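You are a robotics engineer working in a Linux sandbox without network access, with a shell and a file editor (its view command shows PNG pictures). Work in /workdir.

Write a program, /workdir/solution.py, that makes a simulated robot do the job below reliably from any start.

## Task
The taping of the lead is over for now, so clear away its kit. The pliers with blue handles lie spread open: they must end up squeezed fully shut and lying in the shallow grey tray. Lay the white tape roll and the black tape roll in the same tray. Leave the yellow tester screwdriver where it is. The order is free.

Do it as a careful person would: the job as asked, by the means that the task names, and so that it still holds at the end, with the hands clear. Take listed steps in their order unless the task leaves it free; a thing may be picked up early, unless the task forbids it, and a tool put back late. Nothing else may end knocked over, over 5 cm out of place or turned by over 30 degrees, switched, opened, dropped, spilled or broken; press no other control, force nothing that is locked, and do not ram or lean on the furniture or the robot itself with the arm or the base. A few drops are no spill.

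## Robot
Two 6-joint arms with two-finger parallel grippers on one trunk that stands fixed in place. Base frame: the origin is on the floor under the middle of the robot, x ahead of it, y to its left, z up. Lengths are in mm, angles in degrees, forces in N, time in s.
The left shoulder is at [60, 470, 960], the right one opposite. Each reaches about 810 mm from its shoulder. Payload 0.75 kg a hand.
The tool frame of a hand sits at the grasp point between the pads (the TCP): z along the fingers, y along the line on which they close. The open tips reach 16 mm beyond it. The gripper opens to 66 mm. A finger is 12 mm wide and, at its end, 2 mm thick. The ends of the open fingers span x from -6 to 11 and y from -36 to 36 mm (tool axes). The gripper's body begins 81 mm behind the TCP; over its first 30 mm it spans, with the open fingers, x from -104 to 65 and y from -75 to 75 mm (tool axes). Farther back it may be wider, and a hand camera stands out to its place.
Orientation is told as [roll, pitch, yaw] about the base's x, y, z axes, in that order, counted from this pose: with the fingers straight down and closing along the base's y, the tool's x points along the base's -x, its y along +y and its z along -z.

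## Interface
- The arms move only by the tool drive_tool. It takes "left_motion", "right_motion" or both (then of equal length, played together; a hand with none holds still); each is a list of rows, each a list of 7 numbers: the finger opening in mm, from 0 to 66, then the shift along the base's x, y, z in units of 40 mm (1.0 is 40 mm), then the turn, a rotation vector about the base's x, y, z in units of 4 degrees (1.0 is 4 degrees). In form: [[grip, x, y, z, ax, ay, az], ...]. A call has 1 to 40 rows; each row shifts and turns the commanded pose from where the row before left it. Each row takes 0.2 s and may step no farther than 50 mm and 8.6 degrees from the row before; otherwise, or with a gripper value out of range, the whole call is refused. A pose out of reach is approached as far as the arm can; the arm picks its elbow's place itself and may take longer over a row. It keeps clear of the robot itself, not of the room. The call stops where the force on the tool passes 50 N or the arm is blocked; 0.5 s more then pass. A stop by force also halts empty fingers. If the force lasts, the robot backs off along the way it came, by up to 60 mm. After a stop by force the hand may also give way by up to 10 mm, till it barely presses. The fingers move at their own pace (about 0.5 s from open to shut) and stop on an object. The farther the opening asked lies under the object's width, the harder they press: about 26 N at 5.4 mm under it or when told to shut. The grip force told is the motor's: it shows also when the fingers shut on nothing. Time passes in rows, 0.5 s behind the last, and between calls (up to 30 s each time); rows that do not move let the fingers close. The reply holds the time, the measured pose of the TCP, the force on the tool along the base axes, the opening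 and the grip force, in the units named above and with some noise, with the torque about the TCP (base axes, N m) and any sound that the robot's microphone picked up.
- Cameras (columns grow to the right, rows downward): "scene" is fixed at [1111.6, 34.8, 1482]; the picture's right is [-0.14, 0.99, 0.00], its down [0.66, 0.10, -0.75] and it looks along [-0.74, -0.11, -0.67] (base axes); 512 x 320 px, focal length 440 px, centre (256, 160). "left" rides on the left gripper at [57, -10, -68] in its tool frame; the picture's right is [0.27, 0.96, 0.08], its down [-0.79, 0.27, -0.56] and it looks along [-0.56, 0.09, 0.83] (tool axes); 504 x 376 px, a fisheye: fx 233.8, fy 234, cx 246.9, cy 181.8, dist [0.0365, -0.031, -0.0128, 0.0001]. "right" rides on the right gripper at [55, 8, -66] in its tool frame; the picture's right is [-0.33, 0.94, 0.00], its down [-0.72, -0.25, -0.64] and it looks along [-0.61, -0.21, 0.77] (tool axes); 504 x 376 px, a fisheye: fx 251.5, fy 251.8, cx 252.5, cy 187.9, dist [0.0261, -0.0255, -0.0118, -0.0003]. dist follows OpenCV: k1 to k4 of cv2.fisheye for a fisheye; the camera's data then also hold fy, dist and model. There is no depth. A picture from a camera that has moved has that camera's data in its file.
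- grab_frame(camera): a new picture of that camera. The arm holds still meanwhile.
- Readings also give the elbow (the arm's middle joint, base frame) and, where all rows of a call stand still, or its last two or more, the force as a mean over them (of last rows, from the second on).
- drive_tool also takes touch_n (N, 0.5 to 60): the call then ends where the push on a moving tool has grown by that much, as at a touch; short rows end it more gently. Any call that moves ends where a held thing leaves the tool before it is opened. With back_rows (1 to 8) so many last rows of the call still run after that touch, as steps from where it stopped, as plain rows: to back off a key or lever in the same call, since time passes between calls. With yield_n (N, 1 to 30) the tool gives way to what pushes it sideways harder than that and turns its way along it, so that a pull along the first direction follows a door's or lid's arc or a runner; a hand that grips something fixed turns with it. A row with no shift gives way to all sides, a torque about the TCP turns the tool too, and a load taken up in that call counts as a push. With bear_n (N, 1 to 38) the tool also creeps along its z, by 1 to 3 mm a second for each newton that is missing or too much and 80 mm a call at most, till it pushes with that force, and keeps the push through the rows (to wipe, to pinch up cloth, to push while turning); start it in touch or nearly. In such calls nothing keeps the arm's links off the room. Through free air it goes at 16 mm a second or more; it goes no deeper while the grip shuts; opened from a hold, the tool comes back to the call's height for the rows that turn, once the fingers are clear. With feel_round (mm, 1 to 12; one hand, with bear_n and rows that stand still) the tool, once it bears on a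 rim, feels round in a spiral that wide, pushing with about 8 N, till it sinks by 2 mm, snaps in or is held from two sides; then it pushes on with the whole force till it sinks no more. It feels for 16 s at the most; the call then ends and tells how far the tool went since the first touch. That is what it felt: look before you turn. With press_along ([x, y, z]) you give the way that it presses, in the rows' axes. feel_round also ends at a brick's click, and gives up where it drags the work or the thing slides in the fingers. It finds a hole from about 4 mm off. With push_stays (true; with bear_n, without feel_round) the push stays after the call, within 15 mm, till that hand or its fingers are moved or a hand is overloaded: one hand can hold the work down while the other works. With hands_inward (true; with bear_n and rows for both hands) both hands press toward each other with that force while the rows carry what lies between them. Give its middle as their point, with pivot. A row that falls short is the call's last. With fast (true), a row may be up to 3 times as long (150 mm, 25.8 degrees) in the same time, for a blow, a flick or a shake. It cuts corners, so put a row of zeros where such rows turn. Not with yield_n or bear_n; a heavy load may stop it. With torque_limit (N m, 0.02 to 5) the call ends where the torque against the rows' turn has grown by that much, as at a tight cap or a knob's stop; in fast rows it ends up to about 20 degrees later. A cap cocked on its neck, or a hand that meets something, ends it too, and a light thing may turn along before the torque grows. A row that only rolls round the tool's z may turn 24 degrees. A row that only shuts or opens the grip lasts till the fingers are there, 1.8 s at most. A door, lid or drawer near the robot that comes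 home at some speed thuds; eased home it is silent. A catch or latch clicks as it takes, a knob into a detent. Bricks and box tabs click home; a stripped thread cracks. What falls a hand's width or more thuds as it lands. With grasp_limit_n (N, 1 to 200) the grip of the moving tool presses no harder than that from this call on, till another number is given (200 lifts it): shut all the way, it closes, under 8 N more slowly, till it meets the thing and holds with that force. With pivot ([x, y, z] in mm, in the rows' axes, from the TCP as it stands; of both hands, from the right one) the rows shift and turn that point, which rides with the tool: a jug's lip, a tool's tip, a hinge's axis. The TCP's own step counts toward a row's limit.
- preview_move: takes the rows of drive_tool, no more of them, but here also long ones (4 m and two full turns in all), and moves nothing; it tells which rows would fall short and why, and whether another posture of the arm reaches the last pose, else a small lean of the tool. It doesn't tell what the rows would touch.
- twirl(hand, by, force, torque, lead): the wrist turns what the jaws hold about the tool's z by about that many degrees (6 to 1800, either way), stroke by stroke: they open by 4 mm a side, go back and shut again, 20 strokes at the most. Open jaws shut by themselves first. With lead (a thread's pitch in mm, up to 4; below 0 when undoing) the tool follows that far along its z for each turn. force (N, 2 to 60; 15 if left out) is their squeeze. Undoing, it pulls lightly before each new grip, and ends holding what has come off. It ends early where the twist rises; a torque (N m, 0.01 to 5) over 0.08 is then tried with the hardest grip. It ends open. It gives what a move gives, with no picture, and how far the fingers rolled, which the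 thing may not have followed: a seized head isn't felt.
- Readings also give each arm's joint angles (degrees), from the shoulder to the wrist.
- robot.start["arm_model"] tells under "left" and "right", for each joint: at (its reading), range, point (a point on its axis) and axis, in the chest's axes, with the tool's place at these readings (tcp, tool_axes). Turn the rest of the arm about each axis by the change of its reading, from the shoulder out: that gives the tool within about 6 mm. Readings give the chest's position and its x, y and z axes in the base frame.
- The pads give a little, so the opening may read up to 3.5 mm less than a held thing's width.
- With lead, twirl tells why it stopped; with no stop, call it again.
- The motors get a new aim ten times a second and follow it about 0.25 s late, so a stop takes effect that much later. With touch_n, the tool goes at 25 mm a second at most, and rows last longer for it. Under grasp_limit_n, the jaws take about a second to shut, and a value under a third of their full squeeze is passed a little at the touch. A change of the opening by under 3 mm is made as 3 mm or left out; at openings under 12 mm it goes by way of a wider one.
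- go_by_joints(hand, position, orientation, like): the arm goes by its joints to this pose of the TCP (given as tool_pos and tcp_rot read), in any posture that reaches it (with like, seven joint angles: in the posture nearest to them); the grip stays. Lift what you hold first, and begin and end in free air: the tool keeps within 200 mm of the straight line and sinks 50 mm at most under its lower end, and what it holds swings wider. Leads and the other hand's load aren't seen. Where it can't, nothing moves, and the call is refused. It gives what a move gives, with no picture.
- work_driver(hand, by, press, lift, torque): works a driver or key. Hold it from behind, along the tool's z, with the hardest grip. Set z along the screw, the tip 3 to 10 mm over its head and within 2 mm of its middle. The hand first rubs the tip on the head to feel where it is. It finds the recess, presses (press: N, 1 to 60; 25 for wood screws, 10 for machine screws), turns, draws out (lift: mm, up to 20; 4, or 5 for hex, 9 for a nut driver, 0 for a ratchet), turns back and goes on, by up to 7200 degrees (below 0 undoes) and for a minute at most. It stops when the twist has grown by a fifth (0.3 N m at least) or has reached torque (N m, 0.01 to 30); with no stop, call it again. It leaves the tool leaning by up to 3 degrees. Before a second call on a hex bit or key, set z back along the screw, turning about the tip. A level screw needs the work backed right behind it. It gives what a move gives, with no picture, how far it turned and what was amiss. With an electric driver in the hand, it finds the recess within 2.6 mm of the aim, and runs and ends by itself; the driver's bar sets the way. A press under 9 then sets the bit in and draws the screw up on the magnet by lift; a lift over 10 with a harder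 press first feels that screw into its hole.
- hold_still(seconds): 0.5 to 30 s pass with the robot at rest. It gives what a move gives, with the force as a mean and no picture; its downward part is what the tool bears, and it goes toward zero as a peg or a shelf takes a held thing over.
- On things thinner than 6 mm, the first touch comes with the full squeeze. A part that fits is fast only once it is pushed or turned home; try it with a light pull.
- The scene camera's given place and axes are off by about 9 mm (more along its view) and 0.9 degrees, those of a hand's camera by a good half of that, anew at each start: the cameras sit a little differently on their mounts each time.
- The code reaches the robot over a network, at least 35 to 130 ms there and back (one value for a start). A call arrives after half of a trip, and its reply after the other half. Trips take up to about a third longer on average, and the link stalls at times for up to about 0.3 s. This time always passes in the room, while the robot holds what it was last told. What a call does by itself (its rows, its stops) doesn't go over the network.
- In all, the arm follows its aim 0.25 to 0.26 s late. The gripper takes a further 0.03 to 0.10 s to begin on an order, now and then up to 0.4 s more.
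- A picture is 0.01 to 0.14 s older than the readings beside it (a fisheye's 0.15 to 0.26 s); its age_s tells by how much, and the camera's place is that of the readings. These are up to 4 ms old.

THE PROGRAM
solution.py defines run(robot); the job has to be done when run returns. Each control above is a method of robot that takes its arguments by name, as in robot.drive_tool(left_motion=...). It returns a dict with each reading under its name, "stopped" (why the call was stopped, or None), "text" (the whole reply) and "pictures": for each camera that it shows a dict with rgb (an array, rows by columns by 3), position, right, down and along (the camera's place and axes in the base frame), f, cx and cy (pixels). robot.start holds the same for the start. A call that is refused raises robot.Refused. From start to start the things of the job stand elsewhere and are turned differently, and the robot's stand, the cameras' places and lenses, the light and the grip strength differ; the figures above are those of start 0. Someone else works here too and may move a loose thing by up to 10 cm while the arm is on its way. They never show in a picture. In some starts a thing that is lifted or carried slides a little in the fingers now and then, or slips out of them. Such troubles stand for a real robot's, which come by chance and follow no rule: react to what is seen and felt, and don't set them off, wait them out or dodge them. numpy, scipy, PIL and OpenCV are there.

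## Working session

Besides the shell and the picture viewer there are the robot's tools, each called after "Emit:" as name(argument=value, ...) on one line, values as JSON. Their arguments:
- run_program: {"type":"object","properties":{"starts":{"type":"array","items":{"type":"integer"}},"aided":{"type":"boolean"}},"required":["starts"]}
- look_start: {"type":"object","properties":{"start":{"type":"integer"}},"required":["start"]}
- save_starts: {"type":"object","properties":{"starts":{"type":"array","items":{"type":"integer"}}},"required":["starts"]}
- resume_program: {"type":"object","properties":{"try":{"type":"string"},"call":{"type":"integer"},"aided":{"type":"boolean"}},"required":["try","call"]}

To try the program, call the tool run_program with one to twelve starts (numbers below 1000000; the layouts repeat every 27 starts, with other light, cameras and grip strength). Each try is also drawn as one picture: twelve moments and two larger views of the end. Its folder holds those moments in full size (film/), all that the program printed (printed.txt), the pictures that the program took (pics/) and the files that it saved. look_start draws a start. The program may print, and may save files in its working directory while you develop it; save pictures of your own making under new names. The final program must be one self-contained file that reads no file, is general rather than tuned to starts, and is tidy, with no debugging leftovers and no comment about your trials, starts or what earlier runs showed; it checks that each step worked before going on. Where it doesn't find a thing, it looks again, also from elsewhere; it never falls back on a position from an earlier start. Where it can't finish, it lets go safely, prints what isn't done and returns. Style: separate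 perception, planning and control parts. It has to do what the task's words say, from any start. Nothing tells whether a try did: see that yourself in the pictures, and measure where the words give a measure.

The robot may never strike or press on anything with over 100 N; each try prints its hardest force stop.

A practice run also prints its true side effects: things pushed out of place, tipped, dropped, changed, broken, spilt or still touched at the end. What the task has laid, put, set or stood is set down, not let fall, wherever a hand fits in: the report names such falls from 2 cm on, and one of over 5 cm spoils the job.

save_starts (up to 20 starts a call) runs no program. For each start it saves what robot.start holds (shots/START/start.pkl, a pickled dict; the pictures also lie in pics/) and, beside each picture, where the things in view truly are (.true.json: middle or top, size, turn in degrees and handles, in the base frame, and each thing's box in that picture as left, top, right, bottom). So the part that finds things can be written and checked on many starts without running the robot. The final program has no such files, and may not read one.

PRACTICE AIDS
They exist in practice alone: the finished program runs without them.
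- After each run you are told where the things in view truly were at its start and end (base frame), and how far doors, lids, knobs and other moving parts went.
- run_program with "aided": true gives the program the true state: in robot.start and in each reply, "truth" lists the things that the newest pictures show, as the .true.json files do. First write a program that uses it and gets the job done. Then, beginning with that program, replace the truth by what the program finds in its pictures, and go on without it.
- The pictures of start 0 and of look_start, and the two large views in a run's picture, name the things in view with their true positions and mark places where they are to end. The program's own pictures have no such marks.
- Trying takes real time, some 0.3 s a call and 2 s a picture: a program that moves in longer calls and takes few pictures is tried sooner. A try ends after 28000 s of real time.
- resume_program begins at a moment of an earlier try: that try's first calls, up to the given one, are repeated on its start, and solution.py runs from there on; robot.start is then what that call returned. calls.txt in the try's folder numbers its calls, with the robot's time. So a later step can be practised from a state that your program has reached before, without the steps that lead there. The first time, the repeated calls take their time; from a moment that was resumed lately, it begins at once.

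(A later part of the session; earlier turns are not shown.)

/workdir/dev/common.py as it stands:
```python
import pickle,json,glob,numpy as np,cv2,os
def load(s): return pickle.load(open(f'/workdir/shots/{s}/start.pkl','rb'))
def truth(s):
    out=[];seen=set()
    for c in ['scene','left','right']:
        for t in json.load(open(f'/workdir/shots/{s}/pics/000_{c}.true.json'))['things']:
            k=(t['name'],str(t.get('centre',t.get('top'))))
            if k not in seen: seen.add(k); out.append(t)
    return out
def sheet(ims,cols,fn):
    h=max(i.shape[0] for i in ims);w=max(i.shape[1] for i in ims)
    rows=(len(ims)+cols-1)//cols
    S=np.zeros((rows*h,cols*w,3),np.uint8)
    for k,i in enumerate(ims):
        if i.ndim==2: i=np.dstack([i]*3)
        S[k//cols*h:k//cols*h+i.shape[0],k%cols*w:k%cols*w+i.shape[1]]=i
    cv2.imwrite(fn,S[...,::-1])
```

View /workdir/out/h.png

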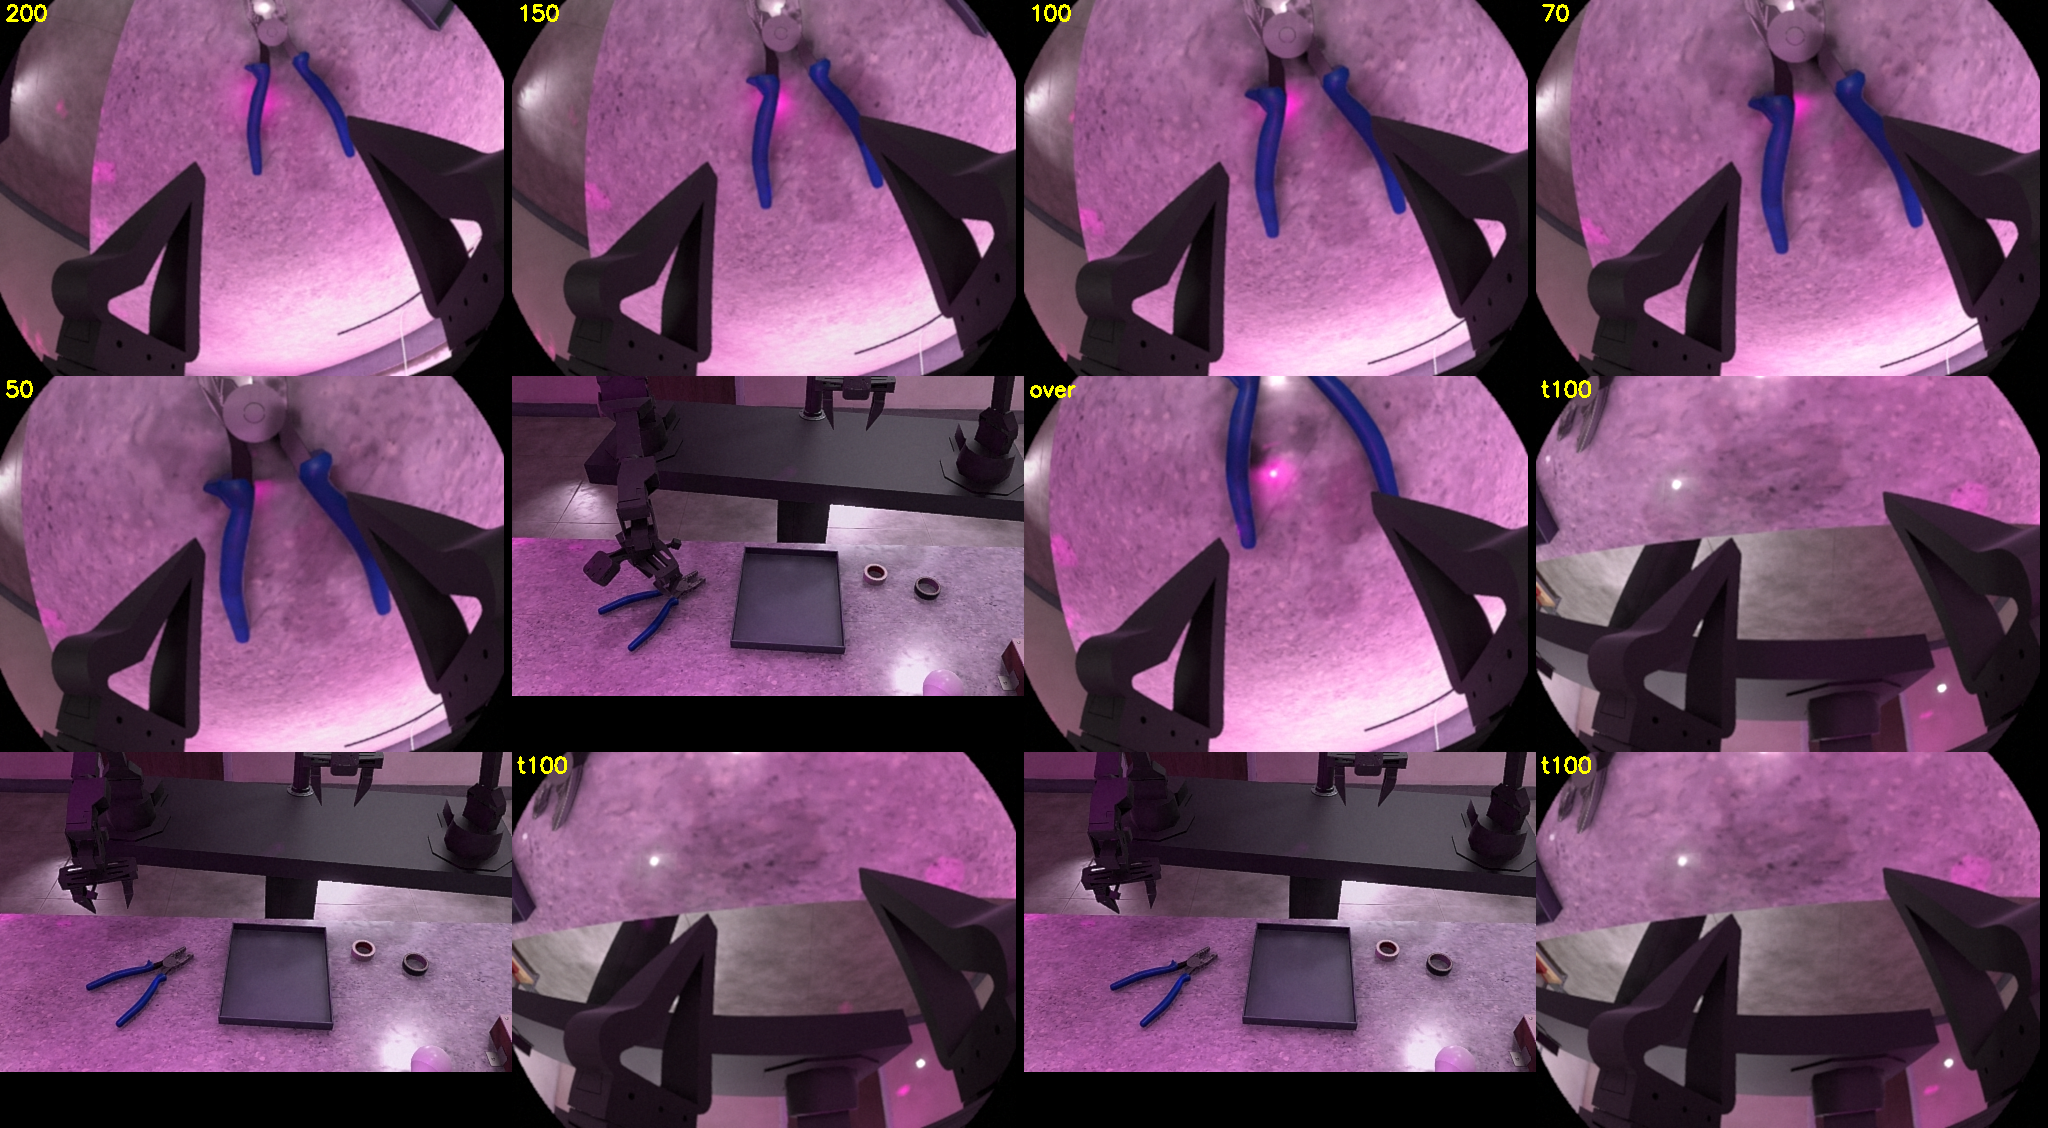

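```bash
cd /workdir/dev; cat >> common.py <<'E'
from scipy.spatial.transform import Rotation as Rot
np.set_printoptions(precision=2,suppress=True,linewidth=200)
D0=np.diag([-1.,1,-1])
def proj(p,X):
    R=np.array([p['right'],p['down'],p['along']]);v=(X-p['position'])@R.T
    if p.get('model')=='fisheye':
        r=np.hypot(v[...,0],v[...,1])+1e-9;t=np.arctan2(r,v[...,2]);k=p['dist'];t2=t*t
        s=t*(1+t2*(k[0]+t2*(k[1]+t2*(k[2]+t2*k[3]))))/r
    else: s=1/v[...,2]
    return np.stack([p['f']*s*v[...,0]+p['cx'],p.get('fy',p['f'])*s*v[...,1]+p['cy']],-1)
def ortho(p,c,yaw,xr,yr,res):
    xs=np.arange(xr[0],xr[1],res);ys=np.arange(yr[1],yr[0],-res);X,Y=np.meshgrid(xs,ys)
    a=np.radians(yaw);P=np.stack([c[0]+X*np.cos(a)-Y*np.sin(a),c[1]+X*np.sin(a)+Y*np.cos(a),0*X+c[2]],-1)
    uv=proj(p,P).astype(np.float32)
    return cv2.remap(p['rgb'],uv[...,0],uv[...,1],cv2.INTER_CUBIC)
def find(T,name): return [t for t in T if t['name']==name and 'top' not in t]
def toolpose(d,h): return np.array(d[h+'_tool_pos']),Rot.from_euler('xyz',d[h+'_tcp_rot'],degrees=True).as_matrix()@D0
E
python3 -c "
from common import *
L=pickle.load(open('../runs/003_start0/log.pkl','rb'))
ims=[]
def grid(im):
    for x in range(-60,170,20):
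        cv2.line(im,(int((x+80)*3),0),(int((x+80)*3),480),(0,255,0),1); cv2.putText(im,str(x),(int((x+80)*3),12),0,.4,(255,255,0))
    for y in range(-60,70,20): cv2.line(im,(0,int((80-y)*3)),(780,int((80-y)*3)),(0,255,0),1)
    return im
for i in [0,2,8]:
    tag,c,d,m=L[i]
    ims.append(grid(ortho(d['pictures'][c],[536,-227,791],-38.5,(-80,180),(-80,80),1/3)))
acc=[]
for s in [25,9,31,17,14,12,13,7,4,1,32,34,26]:
    T=truth(s);H=find(T,'pliers handle')[0];P=find(T,'combination pliers')[0];k=P['size'][0]/224
    im=ortho(load(s)['pictures']['scene'],H['pivot'],P['yaw']+12.5,(-80*k,180*k),(-80*k,80*k),k/3)[:480,:780].astype(np.float32)
    b=cv2.GaussianBlur(np.clip((im[...,2]-im[...,0])/(im[...,2]+im[...,0]+20)-.15,0,.3),(0,0),4)
    if not acc: ref=b
    r=cv2.matchTemplate(cv2.copyMakeBorder(b,90,90,90,90,0),ref,cv2.TM_CCORR);y,x=np.unravel_index(r.argmax(),r.shape)
    W=np.array([[1,0,x-90],[0,1,y-90]],np.float32);_,W=cv2.findTransformECC(ref,b,W,cv2.MOTION_AFFINE);print(s,W.ravel())
    acc.append(cv2.warpAffine(im,W,(780,480),flags=cv2.WARP_INVERSE_MAP|1,borderMode=1))
ims.append(grid(np.clip(np.mean(acc,0)*1.4,0,255).astype(np.uint8)))
sheet(ims,2,'../out/h.png')
"
```

```text
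25 [ 1.  0. -0.  0.  1. -0.]
9 [ 0.96  0.05 19.12 -0.    0.98 44.04]
31 [  0.98   0.05 -44.3    0.01   0.97  94.38]
17 [  1.02   0.08 -34.28   0.02   1.    61.62]
14 [  1.02   0.06 -86.53  -0.02   0.99  93.82]
12 [  1.15   0.13 -43.53   0.02   1.04  74.97]
13 [  1.01   0.08 -43.89   0.02   0.99  68.42]
7 [  0.99   0.07 -56.52  -0.01   0.97  95.79]
4 [  0.98   0.04 -18.48   0.01   0.96  -2.81]
1 [  0.99   0.07 -19.74   0.     0.97  22.43]
32 [   1.03    0.94 -260.87    0.03    1.17   75.57]
34 [ 0.98  0.07 -8.33  0.    0.97 90.4 ]
26 [  0.97   0.08   0.31  -0.03   0.95 125.67]
```

View /workdir/out/h.png

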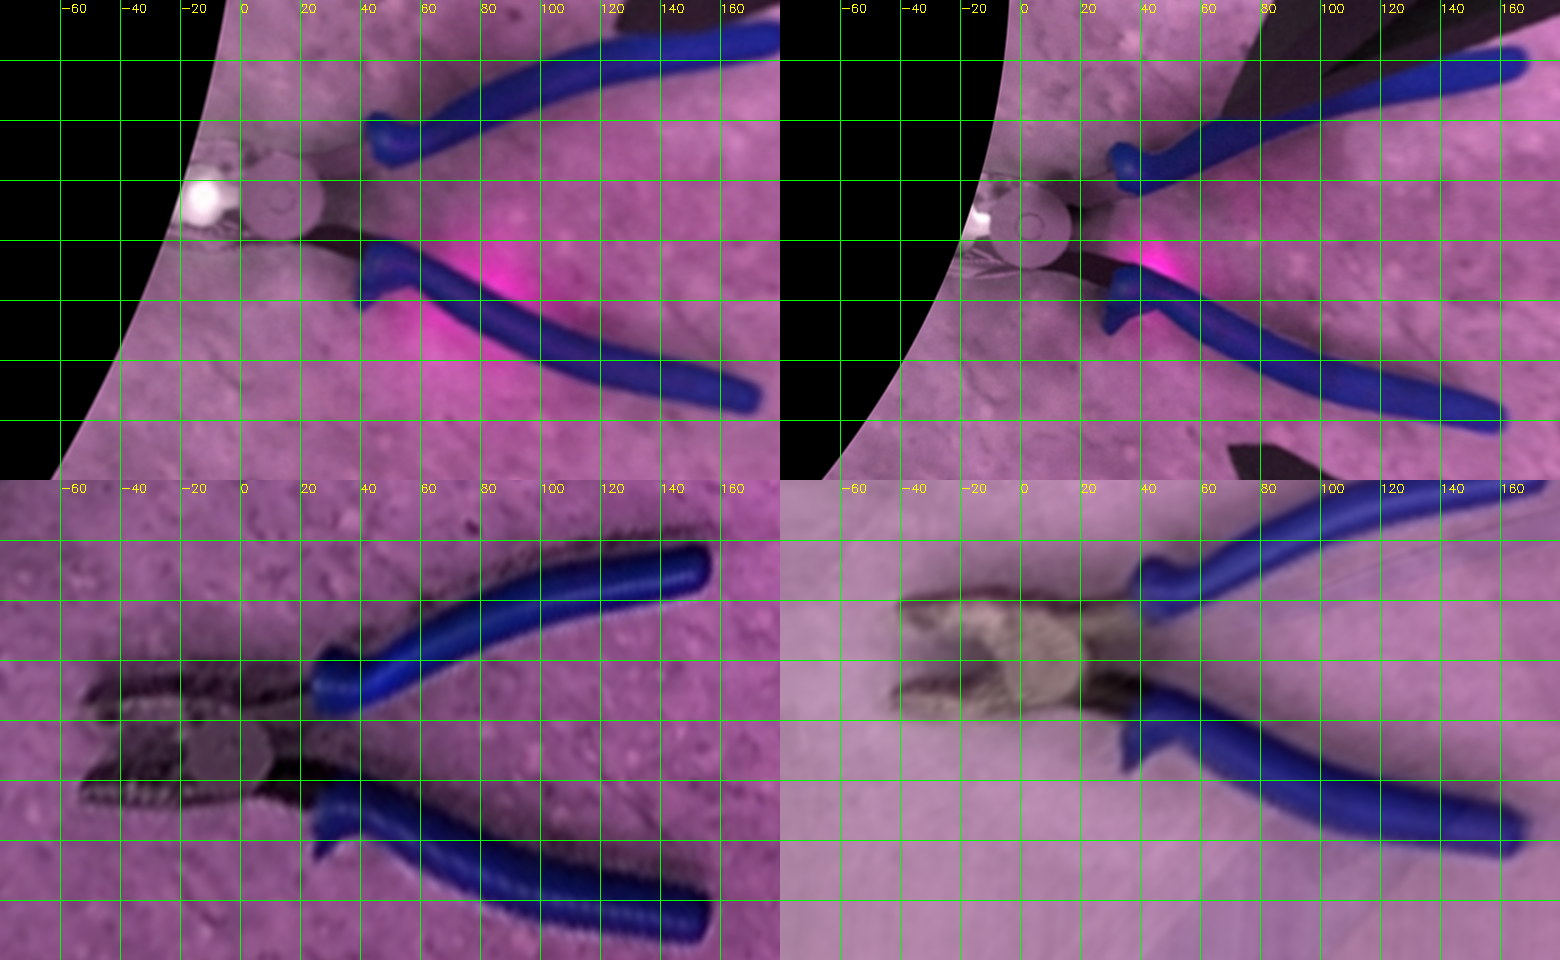

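```bash
cd /workdir/dev; python3 -c "
from common import *
d=load(0)
for h in ['left','right']:
  for s in [0,1,2]:
    m=load(s)['arm_model'][h];P=np.array(m['point']);A=np.array(m['axis'])
    print(h,[round(np.linalg.norm(P[i+1]-P[i]),1) for i in range(6)],np.linalg.norm(P[5]-P[3]).round(2),np.linalg.norm(m['tcp']-P[5]).round(2),np.array(m['tool_axes'])@(m['tcp']-P[5]),
      'ua pitch+q2',(np.degrees(np.arcsin((P[3]-P[1])[2]/np.linalg.norm(P[3]-P[1])))+m['at'][1]).round(2),'fa',(np.degrees(np.arcsin((P[5]-P[3])[2]/np.linalg.norm(P[5]-P[3])))+m['at'][1]+m['at'][3]).round(2),m['range'][1])
print(set(str(load(s)['arm_model'][h]['point'][1])+str(round(load(s)['chest position'][2])) for s in range(40) for h in ['left','right']))
sh={'L':np.array([60,470]),'R':np.array([60,-470])}
for s in range(27):
    T=truth(s);o=[]
    for t in find(T,'combination pliers')+find(T,'insulating tape roll')+find(T,'bench tray'):
        o.append(t['name'][:3]+' %d/%d'%tuple(np.linalg.norm(t['centre'][:2]-sh[k]) for k in 'LR'))
    z=t['foot_top_z'][0]
    print(s,z,o,int(load(s)['left_tool_pos'][2]-z),int(load(s)['right_tool_pos'][2]-z))
for t in truth(1)[6:]: print({k:v for k,v in t.items() if k!='box'})
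"
```

```text
left [np.float64(48.0), np.float64(0.0), np.float64(305.8), np.float64(200.0), np.float64(100.0), np.float64(104.8)] 300.03 199.72 [  0.08   0.05 199.72] ua pitch+q2 78.78 fa 90.0 [-104.0, 70.0]
left [np.float64(48.0), np.float64(0.0), np.float64(305.9), np.float64(200.0), np.float64(100.0), np.float64(104.7)] 299.99 199.73 [  0.08  -0.06 199.73] ua pitch+q2 78.78 fa 90.0 [-104.0, 70.0]
left [np.float64(48.1), np.float64(0.0), np.float64(305.9), np.float64(200.1), np.float64(99.9), np.float64(104.7)] 299.99 199.72 [  0.08  -0.08 199.72] ua pitch+q2 78.78 fa 90.0 [-104.0, 70.0]
right [np.float64(48.1), np.float64(0.0), np.float64(305.9), np.float64(200.0), np.float64(100.0), np.float64(104.7)] 299.95 199.72 [  0.02  -0.   199.72] ua pitch+q2 78.77 fa 90.0 [-104.0, 70.0]
right [np.float64(48.1), np.float64(0.0), np.float64(305.9), np.float64(200.0), np.float64(99.9), np.float64(104.8)] 299.92 199.81 [  0.04   0.   199.8 ] ua pitch+q2 78.77 fa 90.0 [-104.0, 70.0]
right [np.float64(48.0), np.float64(0.0), np.float64(305.8), np.float64(200.1), np.float64(100.0), np.float64(104.7)] 300.01 199.72 [  0.14  -0.02 199.71] ua pitch+q2 78.77 fa 90.0 [-104.0, 70.0]
{'[60.0, 470.0, 0.0]960', '[60.0, -470.0, 0.0]960'}
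0 783.0 ['com 902/540', 'ins 477/753', 'ins 443/860', 'ben 661/663'] 281 283
1 685.0 ['com 924/391', 'ins 444/688', 'ins 425/811', 'ben 603/493'] 255 244
2 811.0 ['com 839/430', 'ins 338/839', 'ins 516/876', 'ben 570/626'] 172 259
3 854.0 ['com 931/266', 'ins 506/538', 'ins 489/765', 'ben 753/551'] 172 288
4 817.0 ['com 892/492', 'ins 388/678', 'ins 477/763', 'ben 653/545'] 170 249
5 832.0 ['com 864/394', 'ins 428/767', 'ins 362/766', 'ben 554/615'] 247 233
6 763.0 ['com 1400/534', 'ins 1067/651', 'ins 1172/707', 'ben 1226/542'] 214 249
7 777.0 ['com 877/405', 'ins 452/648', 'ins 446/853', 'ben 667/601'] 256 246
8 762.0 ['com 659/1118', 'ins 452/1274', 'ins 505/1357', 'ben 496/1201'] 244 222
9 850.0 ['com 737/373', 'ins 262/882', 'ins 383/878', 'ben 475/666'] 173 173
10 766.0 ['com 880/302', 'ins 422/671', 'ins 577/664', 'ben 696/545'] 290 223
11 745.0 ['com 907/440', 'ins 424/648', 'ins 450/743', 'ben 682/524'] 295 288
12 781.0 ['com 789/367', 'ins 424/645', 'ins 389/778', 'ben 614/560'] 200 293
13 780.0 ['com 668/445', 'ins 391/819', 'ins 338/890', 'ben 486/659'] 255 262
14 771.0 ['com 885/513', 'ins 432/710', 'ins 558/916', 'ben 657/635'] 205 259
15 760.0 ['com 645/1046', 'ins 382/1167', 'ins 552/1355', 'ben 499/1143'] 278 170
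16 697.0 ['com 815/284', 'ins 365/779', 'ins 358/858', 'ben 505/632'] 252 266
17 700.0 ['com 799/332', 'ins 365/769', 'ins 504/729', 'ben 571/546'] 202 226
18 752.0 ['com 1009/392', 'ins 376/689', 'ins 446/696', 'ben 655/499'] 226 287
19 691.0 ['com 862/480', 'ins 426/687', 'ins 542/694', 'ben 631/509'] 281 202
20 714.0 ['com 918/470', 'ins 510/524', 'ins 494/746', 'ben 719/471'] 252 264
21 849.0 ['com 946/624', 'ins 330/765', 'ins 525/774', 'ben 642/569'] 172 245
22 749.0 ['com 881/244', 'ins 522/555', 'ins 484/719', 'ben 730/487'] 196 202
23 766.0 ['com 822/294', 'ins 450/634', 'ins 402/815', 'ben 693/645'] 236 198
24 696.0 ['com 842/475', 'ins 408/645', 'ins 339/724', 'ben 585/513'] 277 263
25 821.0 ['com 808/315', 'ins 493/741', 'ins 417/855', 'ben 645/539'] 203 289
26 714.0 ['com 842/286', 'ins 413/700', 'ins 470/770', 'ben 707/535'] 194 277
{'name': 'light bulb', 'centre': [565.0, 158.0, 711.0], 'size': [58.0, 58.0, 105.0], 'yaw': -121.0, 'tilt': 83, 'foot_top_z': [664.0, 757.0]}
{'name': 'hand lamp holder', 'centre': [612.0, 124.0, 704.0], 'size': [39.0, 39.0, 58.0], 'yaw': -121.0, 'tilt': 83, 'foot_top_z': [673.0, 734.0]}
{'name': 'socket one switch', 'centre': [494.0, 339.0, 746.0], 'handles': [[490.0, 339.0, 755.0]], 'moves': 'turns', 'axis': [-0.04, 1.0, 0.0], 'pivot': [497.0, 339.0, 738.0], 'now': -22.0, 'shut_open': [-22.0, 22.0]}
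{'name': 'socket two switch', 'centre': [490.0, 422.0, 746.0], 'handles': [[487.0, 421.0, 755.0]], 'moves': 'turns', 'axis': [-0.04, 1.0, 0.0], 'pivot': [493.0, 422.0, 738.0], 'now': -22.0, 'shut_open': [-22.0, 22.0]}
{'name': 'hand lamp lead', 'centre': [751.0, -20.0, 689.0], 'corners': [[902.0, -149.0, 688.0], [688.0, 112.0, 690.0], [634.0, 108.0, 701.0], [902.0, -149.0, 688.0]], 'top_z': 701.0}
```

```bash
cd /workdir/dev; cat > kin.py <<'E'
import numpy as np, pickle, time
from scipy.spatial.transform import Rotation as Rot
np.set_printoptions(precision=2,suppress=True,linewidth=200)
D0=np.diag([-1.,1,-1]);UP=np.array([0,0,1.])
def Rz(a): return Rot.from_euler('z',a,degrees=True).as_matrix()
def Ry(a): return Rot.from_euler('y',a,degrees=True).as_matrix()
def Rx(a): return Rot.from_euler('x',a,degrees=True).as_matrix()
def ori(yaw,tilt=0,cant=0): return Rz(yaw)@Rx(cant)@Ry(-tilt)@D0
L1,L2,L3=305.9,300.,199.72
R0=np.array([[0,0,1.],[0,1,0],[-1,0,0]])
SH={'left':np.array([60,470,960.]),'right':np.array([60,-470,960.])}
def ik(h,p,R):
    d=p-L3*R[:,2]-SH[h];D=np.linalg.norm(d);az=np.degrees(np.arctan2(d[1],d[0]));e=np.degrees(np.arcsin(d[2]/D))
    a=e+np.degrees(np.arccos((L1**2+D*D-L2**2)/(2*L1*D)));b=e-np.degrees(np.arccos((L2**2+D*D-L1**2)/(2*L2*D)))
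    M=(Rz(az)@Ry(-b)).T@R@R0.T
    return np.array([az,a,a-b,*Rot.from_matrix(M).as_euler('XYX',degrees=True)])
def fk(h,q):
    U=Rz(q[0])@Ry(-q[1]);F=U@Ry(q[2]);R=F@Rot.from_euler('XYX',q[3:],degrees=True).as_matrix()@R0
    return SH[h]+L1*U[:,0]+L2*F[:,0]+L3*R[:,2],R
E
python3 -c "
from kin import *
rows=[([571.2,-255,983],[-1.2,-.7,1.3],[-.3,0,.4]),([571.2,-255,933],[-3,-1.8,-18.3],[-1.1,1.9,.1]),([571.2,-255,883],[-2.2,-1.7,-9.8],[-.7,.9,.1]),([571.2,-255,853],[-1.7,-1.7,1.1],[-.3,0,.1]),([571.2,-255,833],[-.4,-1.1,6.9],[-.2,-.5,.1]),([571.2,-255,883],[-5.9,-3.2,-22.3],[-1.2,2.1,.1])]
for p,e,r in rows:
    p=np.array(p);R=ori(-38.5);qc=ik('right',p,R);qm=ik('right',p+e,Rot.from_rotvec(r,degrees=True).as_matrix()@R);print(qc,qc-qm)
"
cat > probe_lib.py <<'E'
LOG=[];MOV=[]
class A:
    def __init__(s,robot,h):
        s.r=robot;s.h=h;s.upd(robot.start);s.cp=s.p.copy();s.cR=s.R.copy();s.g=66;s.ap=s.p.copy();s.aR=s.R.copy()
        s.lead=np.zeros(6);s.band=np.zeros((2,6))
    def upd(s,d):
        s.d=d;s.p=np.array(d[s.h+'_tool_pos']);s.R=Rot.from_euler('xyz',d[s.h+'_tcp_rot'],degrees=True).as_matrix()@D0;s.q=ik(s.h,s.p,s.R)
    def go(s,p=None,R=None,g=None,step=25,tag='',hold=1,**k):
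        p=s.ap if p is None else np.array(p,float);R=s.aR if R is None else R
        if g is not None:s.g=g
        rv=Rot.from_matrix(R@s.aR.T).as_rotvec(degrees=True);dp=p-s.ap
        n=int(max(1,np.ceil(np.linalg.norm(dp)/step),np.ceil(np.linalg.norm(rv)/6)))
        rows=[[s.g,*(dp/n/40),*(rv/n/4)]]*n+[[s.g,0,0,0,0,0,0]]*hold
        rows=[[float(x) for x in r] for r in rows]
        q0=s.q.copy()
        d=s.r.drive_tool(**{s.h+'_motion':rows},**k);s.upd(d);s.ap=p;s.aR=R
        h=s.h;qc=ik(h,p,R)
        MOV.append((h,tag,qc,q0,s.q.copy(),{k:v for k,v in d.items() if k not in('pictures','text')}))
        print(tag,'cmd',p.round(1),'err',(s.p-p).round(1),'dq',(s.q-q0).round(1),'lag',(qc-s.q).round(2),'F',d[h+'_wrist_force'],'w',d[h+'_width'],d[h+'_grasp_force'],d['stopped'])
        return d
    def pic(s,c=None,tag=''):
        d=s.r.grab_frame(camera=c or s.h);LOG.append((tag,c or s.h,d,s.d));return d
def save(): pickle.dump(LOG,open('log.pkl','wb'));pickle.dump(MOV,open('mov.pkl','wb'))
def find(d,name): return [t for t in d['truth'] if t['name']==name and 'top' not in t]
E
cat kin.py probe_lib.py > ../solution.py; cat >> ../solution.py <<'E'
def run(robot):
    S=robot.start
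    H=find(S,'pliers handle')[0];P=find(S,'combination pliers')[0]
    z0=P['foot_top_z'][0];piv=np.array(H['pivot']);yaw=P['yaw']+12.5
    u=np.array([np.cos(np.radians(yaw)),np.sin(np.radians(yaw)),0])
    a=A(robot,'right')
    g=piv+u*46*P['size'][0]/224;g[2]=z0
    rad=np.degrees(np.arctan2(g[1]+470,g[0]-60))
    for dy,t,c in [(0,0,0),(80,0,0),(160,0,0),(80,20,0),(0,30,0),(-80,0,0),(-80,-15,0)]:
        R=ori(rad+dy,t,c)
        for h in (150,90,50):
            a.go(g+UP*h,R);a.pic(tag=f'{dy},{t},{h}')
        a.go(g+UP*100)
    a.go(g+UP*100,ori(rad))
    a.go(g+UP*100,ori(yaw));a.pic(tag='f100')
    a.go(g+UP*50);a.pic(tag='f50')
    h=40
    while h>-10:
        zp=a.p[2];d=a.go(g+UP*h,tag='down');h-=3
        if a.p[2]<z0+30 and zp-a.p[2]<.7: break
    a.pic(tag='down');a.go(a.ap+UP*3)
    for w in (55,45,38,32,26,0):
        a.go(g=w,hold=3,tag='sq');d=a.pic(tag=f'sq{w}');print(find(d,'pliers handle'),find(d,'combination pliers'))
    a.go(a.ap+UP*70,step=10);d=a.pic(tag='lift');print(find(d,'pliers handle'),find(d,'combination pliers'));a.pic('scene')
    a.go(a.ap-UP*70,step=10)
    a.go(g=50,hold=3);a.go(a.ap+UP*120,step=10);d=a.pic(tag='left');print(find(d,'pliers handle'),find(d,'combination pliers'))
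    save()
E
```

```text
[ 22.81  31.27  18.96   0.   102.31  61.31] [-0.08 -0.39 -0.48  0.28 -0.03  0.38]
[22.81 33.67 33.07  0.   90.6  61.31] [-0.05  1.46 -0.81  0.28  0.1   0.05]
[22.81 32.65 40.75  0.   81.89 61.31] [-0.03  0.75 -0.5   0.3   0.15  0.02]
[22.81 31.14 43.75 -0.   77.39 61.31] [-0.01 -0.54 -0.81  0.28  0.15  0.03]
[22.81 29.85 45.23 -0.   74.62 61.31] [-0.05 -1.01 -0.57  0.39 -0.06 -0.05]
[22.81 32.65 40.75  0.   81.89 61.31] [-0.04  1.53 -1.48  0.3   0.61  0.01]
```

Emit:
run_program(starts=[1,2,4], aided=true)

```text
start 1: the program ran to its end; ended at 89 s after 86 calls; force stops 0; side effects: none; picture: runs/004_start1/film.png
truly, at the start (base frame, mm): pliers handle middle [479.0, -352.0, 692.0], turned to 25.0 degrees (shut 0.0, open 32.0); combination pliers middle [439.0, -373.0, 692.0], turned -67.0 degrees; bench tray top [341.0, -64.0, 688.0], turned 96.0 degrees; insulating tape roll middle [366.0, 147.0, 693.0], turned 16.0 degrees; insulating tape roll middle [427.0, 254.0, 693.0], turned 114.0 degrees; bench tray middle [341.0, -64.0, 695.0], turned 96.0 degrees; light bulb middle [565.0, 158.0, 711.0], turned -121.0 degrees; hand lamp holder middle [612.0, 124.0, 704.0], turned -121.0 degrees; socket one switch middle [494.0, 339.0, 746.0], turned to -22.0 degrees (shut -22.0, open 22.0); socket two switch middle [490.0, 422.0, 746.0], turned to -22.0 degrees (shut -22.0, open 22.0); hand lamp lead middle [751.0, -20.0, 689.0]
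truly, at the end (base frame, mm): pliers handle middle [461.0, -363.0, 692.0], turned to 0.0 degrees (shut 0.0, open 32.0); combination pliers middle [439.0, -366.0, 692.0], turned -62.0 degrees; bench tray top [341.0, -64.0, 688.0], turned 96.0 degrees; insulating tape roll middle [366.0, 147.0, 693.0], turned 16.0 degrees; insulating tape roll middle [427.0, 254.0, 693.0], turned 114.0 degrees; bench tray middle [341.0, -64.0, 695.0], turned 96.0 degrees; light bulb middle [565.0, 158.0, 711.0], turned -121.0 degrees; hand lamp holder middle [612.0, 124.0, 704.0], turned -121.0 degrees; socket one switch middle [494.0, 339.0, 746.0], turned to -22.0 degrees (shut -22.0, open 22.0); socket two switch middle [490.0, 422.0, 746.0], turned to -22.0 degrees (shut -22.0, open 22.0); hand lamp lead middle [751.0, -20.0, 689.0]
truly, parts that move: pliers handle turns from 0 (shut) to 32 (open) degrees: 25 at the start, 0 to 25 on the way, 0 at the end; socket one switch turns from -22 (shut) to 22 (open) degrees: -22 at the start, -22 to -22 on the way, -22 at the end; socket two switch turns from -22 (shut) to 22 (open) degrees: -22 at the start, -22 to -22 on the way, -22 at the end; bare copper core turns from 0 (shut) to 360 (open) degrees: 0 at the start, 0 to 0 on the way, 0 at the end
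ivot': [426.0, -316.0, 692.0], 'now': -0.0, 'shut_open': [0.0, 32.0]}] [{'name': 'combination pliers', 'centre': [444.0, -366.0, 692.0], 'size': [203.0, 44.0, 14.0], 'yaw': -62.0, 'tilt': 1, 'foot_top_z': [685.0, 700.0]}]
sq cmd [ 450.2 -354.9  698. ] err [-1.5 -3.   4.5] dq [0. 0. 0. 0. 0. 0.] lag [-0.05 -0.89 -0.62  1.42 -0.42 -0.83] F [2.3, 0.5, 1.8] w 40.3 32.4 None
[{'name': 'pliers handle', 'centre': [466.0, -363.0, 692.0], 'moves': 'turns', 'axis': [-0.01, 0.0, 1.0], 'pivot': [426.0, -316.0, 692.0], 'now': -0.0, 'shut_open': [0.0, 32.0]}] [{'name': 'combination pliers', 'centre': [444.0, -366.0, 692.0], 'size': [203.0, 44.0, 14.0], 'yaw': -62.0, 'tilt': 1, 'foot_top_z': [685.0, 700.0]}]
sq cmd [ 450.2 -354.9  698. ] err [-1.5 -2.9  4.5] dq [ 0. -0. -0.  0.  0.  0.] lag [-0.06 -0.88 -0.61  1.42 -0.42 -0.85] F [2.9, 0.1, 0.5] w 40.3 32.2 None
[{'name': 'pliers handle', 'centre': [466.0, -363.0, 692.0], 'moves': 'turns', 'axis': [-0.01, 0.0, 1.0], 'pivot': [426.0, -316.0, 692.0], 'now': -0.0, 'shut_open': [0.0, 32.0]}] [{'name': 'combination pliers', 'centre': [444.0, -366.0, 692.0], 'size': [203.0, 44.0, 14.0], 'yaw': -62.0, 'tilt': 1, 'foot_top_z': [685.0, 700.0]}]
 cmd [ 450.2 -354.9  768. ] err [-5.5 -3.9 -8.7] dq [-0.   8.3  0.7  0.4  9.1 -0.3] lag [-0.04  1.16 -0.16  1.01 -0.35 -0.58] F [10.5, 2.1, -13.3] w 40.3 31.9 None
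[{'name': 'pliers handle', 'centre': [461.0, -364.0, 748.0], 'moves': 'turns', 'axis': [0.02, 0.0, 1.0], 'pivot': [422.0, -317.0, 749.0], 'now': -0.0, 'shut_open': [0.0, 32.0]}] [{'name': 'combination pliers', 'centre': [439.0, -367.0, 749.0], 'size': [203.0, 44.0, 14.0], 'yaw': -62.0, 'tilt': 1, 'foot_top_z': [741.0, 757.0]}]
 cmd [ 450.2 -354.9  698. ] err [-5.5 -3.5  5.6] dq [ 0.  -7.9 -0.1 -0.1 -8.8  0.3] lag [-0.07 -1.3  -1.24  1.14 -0.68 -0.92] F [-12.3, -4.5, 5.5] w 40.3 31.5 None
 cmd [ 450.2 -354.9  698. ] err [-5.5 -2.8  5.8] dq [-0.1  0.  -0.   0.6  0.1 -0.7] lag [-0.01 -1.31 -1.2   0.58 -0.74 -0.19] F [-2.6, -0.6, 0.8] w 50.3 0.1 None
 cmd [ 450.2 -354.9  818. ] err [-6.8 -4.9 -7.2] dq [-0.  14.8 -0.5 -0.4 16.6  0.2] lag [-0.    0.74 -0.53  1.02 -0.68 -0.36] F [-3.5, -1.1, -10.0] w 50.3 0.1 None
[{'name': 'pliers handle', 'centre': [461.0, -363.0, 692.0], 'moves': 'turns', 'axis': [0.0, 0.0, 1.0], 'pivot': [422.0, -316.0, 692.0], 'now': 0.0, 'shut_open': [0.0, 32.0]}] [{'name': 'combination pliers', 'centre': [439.0, -366.0, 692.0], 'size': [203.0, 44.0, 14.0], 'yaw': -62.0, 'tilt': 0, 'foot_top_z': [685.0, 699.0]}]

start 2: the program ran to its end; ended at 91 s after 83 calls; force stops 0; side effects: none; picture: runs/004_start2/film.png
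truly, at the start (base frame, mm): pliers handle middle [443.0, -228.0, 818.0], turned to 25.0 degrees (shut 0.0, open 32.0); combination pliers middle [444.0, -276.0, 818.0], turned -3.0 degrees; bench tray top [430.0, 36.0, 814.0], turned -97.0 degrees; insulating tape roll middle [360.0, 314.0, 819.0], turned 22.0 degrees; insulating tape roll middle [535.0, 267.0, 819.0], turned 64.0 degrees; bench tray middle [430.0, 36.0, 822.0], turned -97.0 degrees; light bulb middle [678.0, 230.0, 838.0], turned -129.0 degrees; hand lamp holder middle [723.0, 187.0, 831.0], turned -129.0 degrees
truly, at the end (base frame, mm): pliers handle middle [448.0, -280.0, 818.0], turned to 0.7 degrees (shut 0.0, open 32.0); combination pliers middle [454.0, -304.0, 818.0], turned 33.0 degrees; bench tray top [430.0, 36.0, 814.0], turned -97.0 degrees; insulating tape roll middle [360.0, 314.0, 819.0], turned 22.0 degrees; insulating tape roll middle [535.0, 267.0, 819.0], turned 64.0 degrees; bench tray middle [430.0, 36.0, 822.0], turned -97.0 degrees; light bulb middle [678.0, 230.0, 838.0], turned -129.0 degrees; hand lamp holder middle [723.0, 187.0, 831.0], turned -129.0 degrees
truly, parts that move: pliers handle turns from 0 (shut) to 32 (open) degrees: 25 at the start, 0 to 25 on the way, 0.7 at the end
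387.0, -271.0, 818.0], 'now': -0.0, 'shut_open': [0.0, 32.0]}] [{'name': 'combination pliers', 'centre': [444.0, -271.0, 818.0], 'size': [217.0, 48.0, 15.0], 'yaw': 9.0, 'tilt': 0, 'foot_top_z': [811.0, 826.0]}]
sq cmd [ 432.  -256.6  833. ] err [-1.  -0.9  8.5] dq [ 0.   0.1 -0.1 -0.   0.4  0. ] lag [ 0.23 -1.58 -0.76 -0.51  0.08  0.32] F [-1.1, 0.5, 8.1] w 29.1 8.8 None
[{'name': 'pliers handle', 'centre': [448.0, -250.0, 818.0], 'moves': 'turns', 'axis': [0.0, 0.0, 1.0], 'pivot': [386.0, -274.0, 818.0], 'now': -0.0, 'shut_open': [0.0, 32.0]}] [{'name': 'combination pliers', 'centre': [444.0, -273.0, 818.0], 'size': [217.0, 48.0, 15.0], 'yaw': 10.0, 'tilt': 0, 'foot_top_z': [811.0, 826.0]}]
sq cmd [ 432.  -256.6  833. ] err [-0.9 -0.7  9. ] dq [-0.   0.1  0.   0.1 -0.1  0. ] lag [ 0.24 -1.67 -0.81 -0.58  0.16  0.27] F [-5.1, -2.0, 7.0] w 0.0 24.9 None
[{'name': 'pliers handle', 'centre': [448.0, -256.0, 818.0], 'moves': 'turns', 'axis': [0.0, 0.0, 1.0], 'pivot': [396.0, -297.0, 818.0], 'now': 2.6, 'shut_open': [0.0, 32.0]}] [{'name': 'combination pliers', 'centre': [451.0, -282.0, 818.0], 'size': [217.0, 48.0, 15.0], 'yaw': 24.0, 'tilt': 0, 'foot_top_z': [811.0, 826.0]}]
 cmd [ 432.  -256.6  903. ] err [ -5.4  -3.4 -12.3] dq [-0.   3.8 -4.5 -0.1 11.2 -0. ] lag [ 0.26  1.01 -1.03 -0.52  0.18  0.28] F [2.9, 0.6, -8.1] w 0.0 26.0 None
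[{'name': 'pliers handle', 'centre': [446.0, -256.0, 818.0], 'moves': 'turns', 'axis': [0.0, 0.0, 1.0], 'pivot': [395.0, -297.0, 818.0], 'now': 2.6, 'shut_open': [0.0, 32.0]}] [{'name': 'combination pliers', 'centre': [450.0, -282.0, 818.0], 'size': [217.0, 48.0, 15.0], 'yaw': 24.0, 'tilt': 0, 'foot_top_z': [811.0, 826.0]}]
 cmd [ 432.  -256.6  833. ] err [-1.2 -0.9  8.5] dq [  0.   -4.    4.3   0.1 -10.8  -0.1] lag [ 0.25 -1.5  -0.63 -0.59 -0.16  0.39] F [2.7, 1.0, 8.9] w 0.0 25.2 None
 cmd [ 432.  -256.6  833. ] err [-1.7 -0.7  8.1] dq [ 0.  -0.   0.   0.   0.  -0.2] lag [ 0.21 -1.46 -0.66 -0.63 -0.19  0.57] F [-0.6, -0.6, 6.7] w 49.6 0.0 None
 cmd [ 432.  -256.6  953. ] err [ -3.2  -1.7 -12.8] dq [ 0.   7.  -9.9 -0.1 19.4  0.2] lag [ 0.2   1.23 -0.74 -0.48  0.11  0.34] F [2.5, 0.4, -8.6] w 49.6 0.0 None
[{'name': 'pliers handle', 'centre': [448.0, -280.0, 818.0], 'moves': 'turns', 'axis': [0.0, 0.0, 1.0], 'pivot': [402.0, -327.0, 818.0], 'now': 0.7, 'shut_open': [0.0, 32.0]}] [{'name': 'combination pliers', 'centre': [454.0, -304.0, 818.0], 'size': [217.0, 48.0, 15.0], 'yaw': 33.0, 'tilt': 0, 'foot_top_z': [811.0, 826.0]}]

start 4: the program ran to its end; ended at 93 s after 87 calls; force stops 0; side effects: none; picture: runs/004_start4/film.png
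truly, at the start (base frame, mm): pliers handle middle [560.0, -268.0, 825.0], turned to 25.0 degrees (shut 0.0, open 32.0); combination pliers middle [520.0, -295.0, 825.0], turned -60.0 degrees; bench tray top [430.0, -69.0, 820.0], turned -87.0 degrees; insulating tape roll middle [300.0, 165.0, 826.0], turned 53.0 degrees; insulating tape roll middle [446.0, 189.0, 826.0], turned 157.0 degrees; bench tray middle [430.0, -69.0, 828.0], turned -87.0 degrees; light bulb middle [631.0, 171.0, 845.0], turned -117.0 degrees; hand lamp holder middle [683.0, 137.0, 837.0], turned -117.0 degrees; socket one switch middle [544.0, 357.0, 889.0], turned to -22.0 degrees (shut -22.0, open 22.0)
truly, at the end (base frame, mm): pliers handle middle [545.0, -275.0, 825.0], turned to 0.0 degrees (shut 0.0, open 32.0); combination pliers middle [523.0, -285.0, 825.0], turned -47.0 degrees; bench tray top [430.0, -69.0, 820.0], turned -87.0 degrees; insulating tape roll middle [300.0, 165.0, 826.0], turned 53.0 degrees; insulating tape roll middle [446.0, 189.0, 826.0], turned 157.0 degrees; bench tray middle [430.0, -69.0, 828.0], turned -87.0 degrees; light bulb middle [631.0, 171.0, 845.0], turned -117.0 degrees; hand lamp holder middle [683.0, 137.0, 837.0], turned -117.0 degrees; socket one switch middle [544.0, 357.0, 889.0], turned to -22.0 degrees (shut -22.0, open 22.0); hand lamp lead middle [839.0, -7.0, 822.0]
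truly, parts that move: pliers handle turns from 0 (shut) to 32 (open) degrees: 25 at the start, -0 to 25 on the way, 0 at the end; socket one switch turns from -22 (shut) to 22 (open) degrees: -22 at the start, -22 to -22 on the way, -22 at the end
ot': [496.0, -234.0, 825.0], 'now': -0.0, 'shut_open': [0.0, 32.0]}] [{'name': 'combination pliers', 'centre': [526.0, -282.0, 825.0], 'size': [215.0, 47.0, 15.0], 'yaw': -50.0, 'tilt': 0, 'foot_top_z': [817.0, 832.0]}]
sq cmd [ 529.8 -274.6  827. ] err [-0.5 -0.   7. ] dq [0. 0. 0. 0. 0. 0.] lag [-0.13 -1.33 -1.    0.33  0.63 -0.47] F [-3.0, -1.4, 5.5] w 40.1 29.9 None
[{'name': 'pliers handle', 'centre': [548.0, -274.0, 825.0], 'moves': 'turns', 'axis': [0.0, 0.0, 1.0], 'pivot': [496.0, -234.0, 825.0], 'now': -0.0, 'shut_open': [0.0, 32.0]}] [{'name': 'combination pliers', 'centre': [526.0, -282.0, 825.0], 'size': [215.0, 47.0, 15.0], 'yaw': -50.0, 'tilt': 0, 'foot_top_z': [817.0, 832.0]}]
sq cmd [ 529.8 -274.6  827. ] err [-0.5 -0.   7. ] dq [0. 0. 0. 0. 0. 0.] lag [-0.13 -1.33 -1.    0.33  0.63 -0.47] F [-1.9, -1.0, 6.1] w 40.1 29.6 None
[{'name': 'pliers handle', 'centre': [548.0, -274.0, 825.0], 'moves': 'turns', 'axis': [0.0, 0.0, 1.0], 'pivot': [496.0, -234.0, 825.0], 'now': -0.0, 'shut_open': [0.0, 32.0]}] [{'name': 'combination pliers', 'centre': [526.0, -282.0, 825.0], 'size': [215.0, 47.0, 15.0], 'yaw': -50.0, 'tilt': 0, 'foot_top_z': [817.0, 832.0]}]
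 cmd [ 529.8 -274.6  897. ] err [ -8.2  -3.3 -26.2] dq [ 0.   1.8 -4.2 -0.1  9.9 -0.2] lag [-0.17  1.92 -1.87  0.43  0.86 -0.29] F [1.2, 0.6, -13.0] w 39.8 28.9 None
[{'name': 'pliers handle', 'centre': [540.0, -279.0, 858.0], 'moves': 'turns', 'axis': [0.11, 0.08, 0.99], 'pivot': [488.0, -238.0, 861.0], 'now': -0.0, 'shut_open': [0.0, 32.0]}] [{'name': 'combination pliers', 'centre': [518.0, -287.0, 861.0], 'size': [215.0, 47.0, 15.0], 'yaw': -50.0, 'tilt': 8, 'foot_top_z': [850.0, 873.0]}]
 cmd [ 529.8 -274.6  827. ] err [-0.3 -0.   9.6] dq [-0.  -1.6  4.1  0.  -9.7  0. ] lag [-0.15 -1.6  -0.96  0.39  0.45 -0.31] F [7.8, 2.4, 12.1] w 39.8 28.9 None
 cmd [ 529.8 -274.6  827. ] err [-0.4  0.3  9.7] dq [ 0.   0.1  0.1  0.  -0.1  0.1] lag [-0.17 -1.66 -1.06  0.36  0.58 -0.42] F [-1.1, 0.7, -1.0] w 49.8 0.1 None
 cmd [ 529.8 -274.6  947. ] err [ -3.4  -1.  -20.3] dq [  0.    3.9 -11.   -0.   18.3  -0.1] lag [-0.18  1.62 -1.17  0.37  0.57 -0.33] F [0.0, 0.7, -8.8] w 49.8 0.0 None
[{'name': 'pliers handle', 'centre': [545.0, -275.0, 825.0], 'moves': 'turns', 'axis': [0.0, 0.0, 1.0], 'pivot': [491.0, -238.0, 825.0], 'now': 0.0, 'shut_open': [0.0, 32.0]}] [{'name': 'combination pliers', 'centre': [523.0, -285.0, 825.0], 'size': [215.0, 47.0, 15.0], 'yaw': -47.0, 'tilt': 0, 'foot_top_z': [817.0, 832.0]}]
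```

```bash
cd /workdir/dev; python3 -c "
from common import *
ims=[]
for s in (1,2,4):
  L=pickle.load(open(f'../runs/004_start{s}/log.pkl','rb'))
  for tag,c,d,m in L:
    if tag in('f50','down','sq32','left'):
      im=d['pictures'][c]['rgb'].copy(); cv2.putText(im,tag,(5,20),0,.7,(255,255,0),2)
      p,R=toolpose(m,c)
      for y in (-1,1):
        for x in (-6,6):
          uv=proj(d['pictures'][c],p+R@[x,y*m[c+'_width']/2,16]);cv2.circle(im,tuple(int(round(v)) for v in uv),1,(0,255,0),-1)
      ims.append(im[:300])
sheet(ims[:12],4,'../out/h.png')
for s in (1,2,4):
  M=pickle.load(open(f'../runs/004_start{s}/mov.pkl','rb'))
  for j in range(6):
    o=[]
    for sg in (1,-1):
      v=np.array([(qc-q)[j] for h,t,qc,q0,q,d in M if (q-q0)[j]*sg>.5 and d['right_grasp_force']<2])
      o.append('%d: %.2f+-%.2f'%(len(v),v.mean(),v.std()) if len(v) else '-')
    print(s,j,o)
"; grep down ../runs/004_start4/printed.txt | cut -c1-170
```

```text
1 0 ['3: -0.03+-0.48', '3: -0.14+-0.36']
1 1 ['14: 1.59+-0.51', '18: -0.48+-0.34']
1 2 ['10: 0.42+-0.59', '5: -0.19+-0.64']
1 3 ['9: 1.05+-1.23', '8: 0.57+-2.09']
1 4 ['13: -0.74+-0.94', '20: -0.72+-0.95']
1 5 ['7: -0.66+-2.19', '13: -0.67+-1.26']
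2 0 ['4: 0.13+-0.41', '3: 0.03+-0.25']
2 1 ['13: 1.60+-0.64', '18: -0.88+-0.52']
2 2 ['19: 0.16+-0.71', '13: -0.16+-0.90']
2 3 ['9: -0.46+-1.49', '8: -0.52+-1.09']
2 4 ['13: -0.87+-1.16', '24: -0.82+-0.98']
2 5 ['7: 0.68+-1.09', '11: 0.33+-1.41']
4 0 ['5: 0.07+-0.40', '3: 0.03+-0.31']
4 1 ['8: 2.33+-0.78', '15: -0.66+-0.52']
4 2 ['19: 0.13+-1.02', '14: -0.08+-1.26']
4 3 ['6: -0.72+-1.11', '7: -0.63+-1.17']
4 4 ['13: -0.83+-1.39', '22: -0.59+-1.23']
4 5 ['6: 0.26+-0.84', '10: 0.07+-1.00']
down cmd [ 529.8 -274.6  857. ] err [-0.8 -1.   5.2] dq [ 0.  -0.6  0.9 -0.  -1.7  0. ] lag [-0.12 -1.1  -0.93  0.53  0.54 -0.3 ] F [2.7, 0.6, 5.6] w 66.0 0.0 None
down cmd [ 529.8 -274.6  854. ] err [-1.5 -1.   5.3] dq [ 0.  -0.1  0.4 -0.  -0.5  0. ] lag [-0.15 -1.24 -1.16  0.53  0.63 -0.34] F [3.6, 0.8, 6.6] w 66.0 0.1 None
down cmd [ 529.8 -274.6  851. ] err [-1.2 -1.1  4.4] dq [-0.  -0.5 -0.1  0.  -0.2 -0. ] lag [-0.12 -0.98 -0.87  0.5   0.38 -0.3 ] F [0.7, -0.2, 3.9] w 66.0 0.0 None
down cmd [ 529.8 -274.6  848. ] err [-1.2 -0.9  4.3] dq [ 0.  -0.3  0.2 -0.  -0.4  0. ] lag [-0.14 -0.96 -0.86  0.5   0.39 -0.33] F [3.3, 0.7, 4.5] w 66.0 0.1 None
down cmd [ 529.8 -274.6  845. ] err [-1.2 -1.   5.1] dq [-0.  -0.1  0.3  0.  -0.5 -0. ] lag [-0.11 -1.09 -0.95  0.47  0.43 -0.29] F [4.2, 1.0, 6.4] w 66.0 0.1 None
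down cmd [ 529.8 -274.6  842. ] err [-1.9 -1.2  5.3] dq [ 0.  -0.1  0.4 -0.  -0.5  0. ] lag [-0.12 -1.25 -1.2   0.47  0.53 -0.3 ] F [2.3, 1.6, 6.1] w 66.0 0.0 None
down cmd [ 529.8 -274.6  839. ] err [-1.6 -1.1  5.1] dq [-0.  -0.3  0.1 -0.  -0.4  0. ] lag [-0.12 -1.18 -1.11  0.47  0.51 -0.31] F [3.9, 2.0, 5.4] w 66.0 0.1 None
down cmd [ 529.8 -274.6  836. ] err [-1.6 -1.3  5.1] dq [-0.  -0.3  0.1 -0.  -0.3  0. ] lag [-0.11 -1.13 -1.03  0.51  0.38 -0.32] F [0.1, -1.9, 4.7] w 66.0 0.1 None
down cmd [ 529.8 -274.6  833. ] err [-1.6 -1.3  5.1] dq [-0.  -0.1  0.4  0.1 -0.7 -0.1] lag [-0.09 -1.26 -1.27  0.44  0.68 -0.26] F [2.7, 1.6, 6.4] w 66.0 0.1 None
down cmd [ 529.8 -274.6  830. ] err [-1.7 -1.2  5.1] dq [ 0.  -0.3  0.1 -0.  -0.3  0. ] lag [-0.11 -1.21 -1.18  0.47  0.55 -0.31] F [0.0, -2.1, 4.7] w 66.0 0.0 None
down cmd [ 529.8 -274.6  827. ] err [-0.9 -1.   7. ] dq [-0.  -0.1  0.  -0.  -0.4  0. ] lag [-0.11 -1.37 -1.08  0.5   0.51 -0.32] F [6.2, 1.7, 8.8] w 65.6 0.1 None
down cmd [ 529.8 -274.6  824. ] err [-0.7 -0.9  9.9] dq [ 0.  -0.1 -0.1  0.   0.   0. ] lag [-0.11 -1.58 -0.87  0.5   0.09 -0.32] F [4.0, 0.5, 11.9] w 65.2 0.0 None
```

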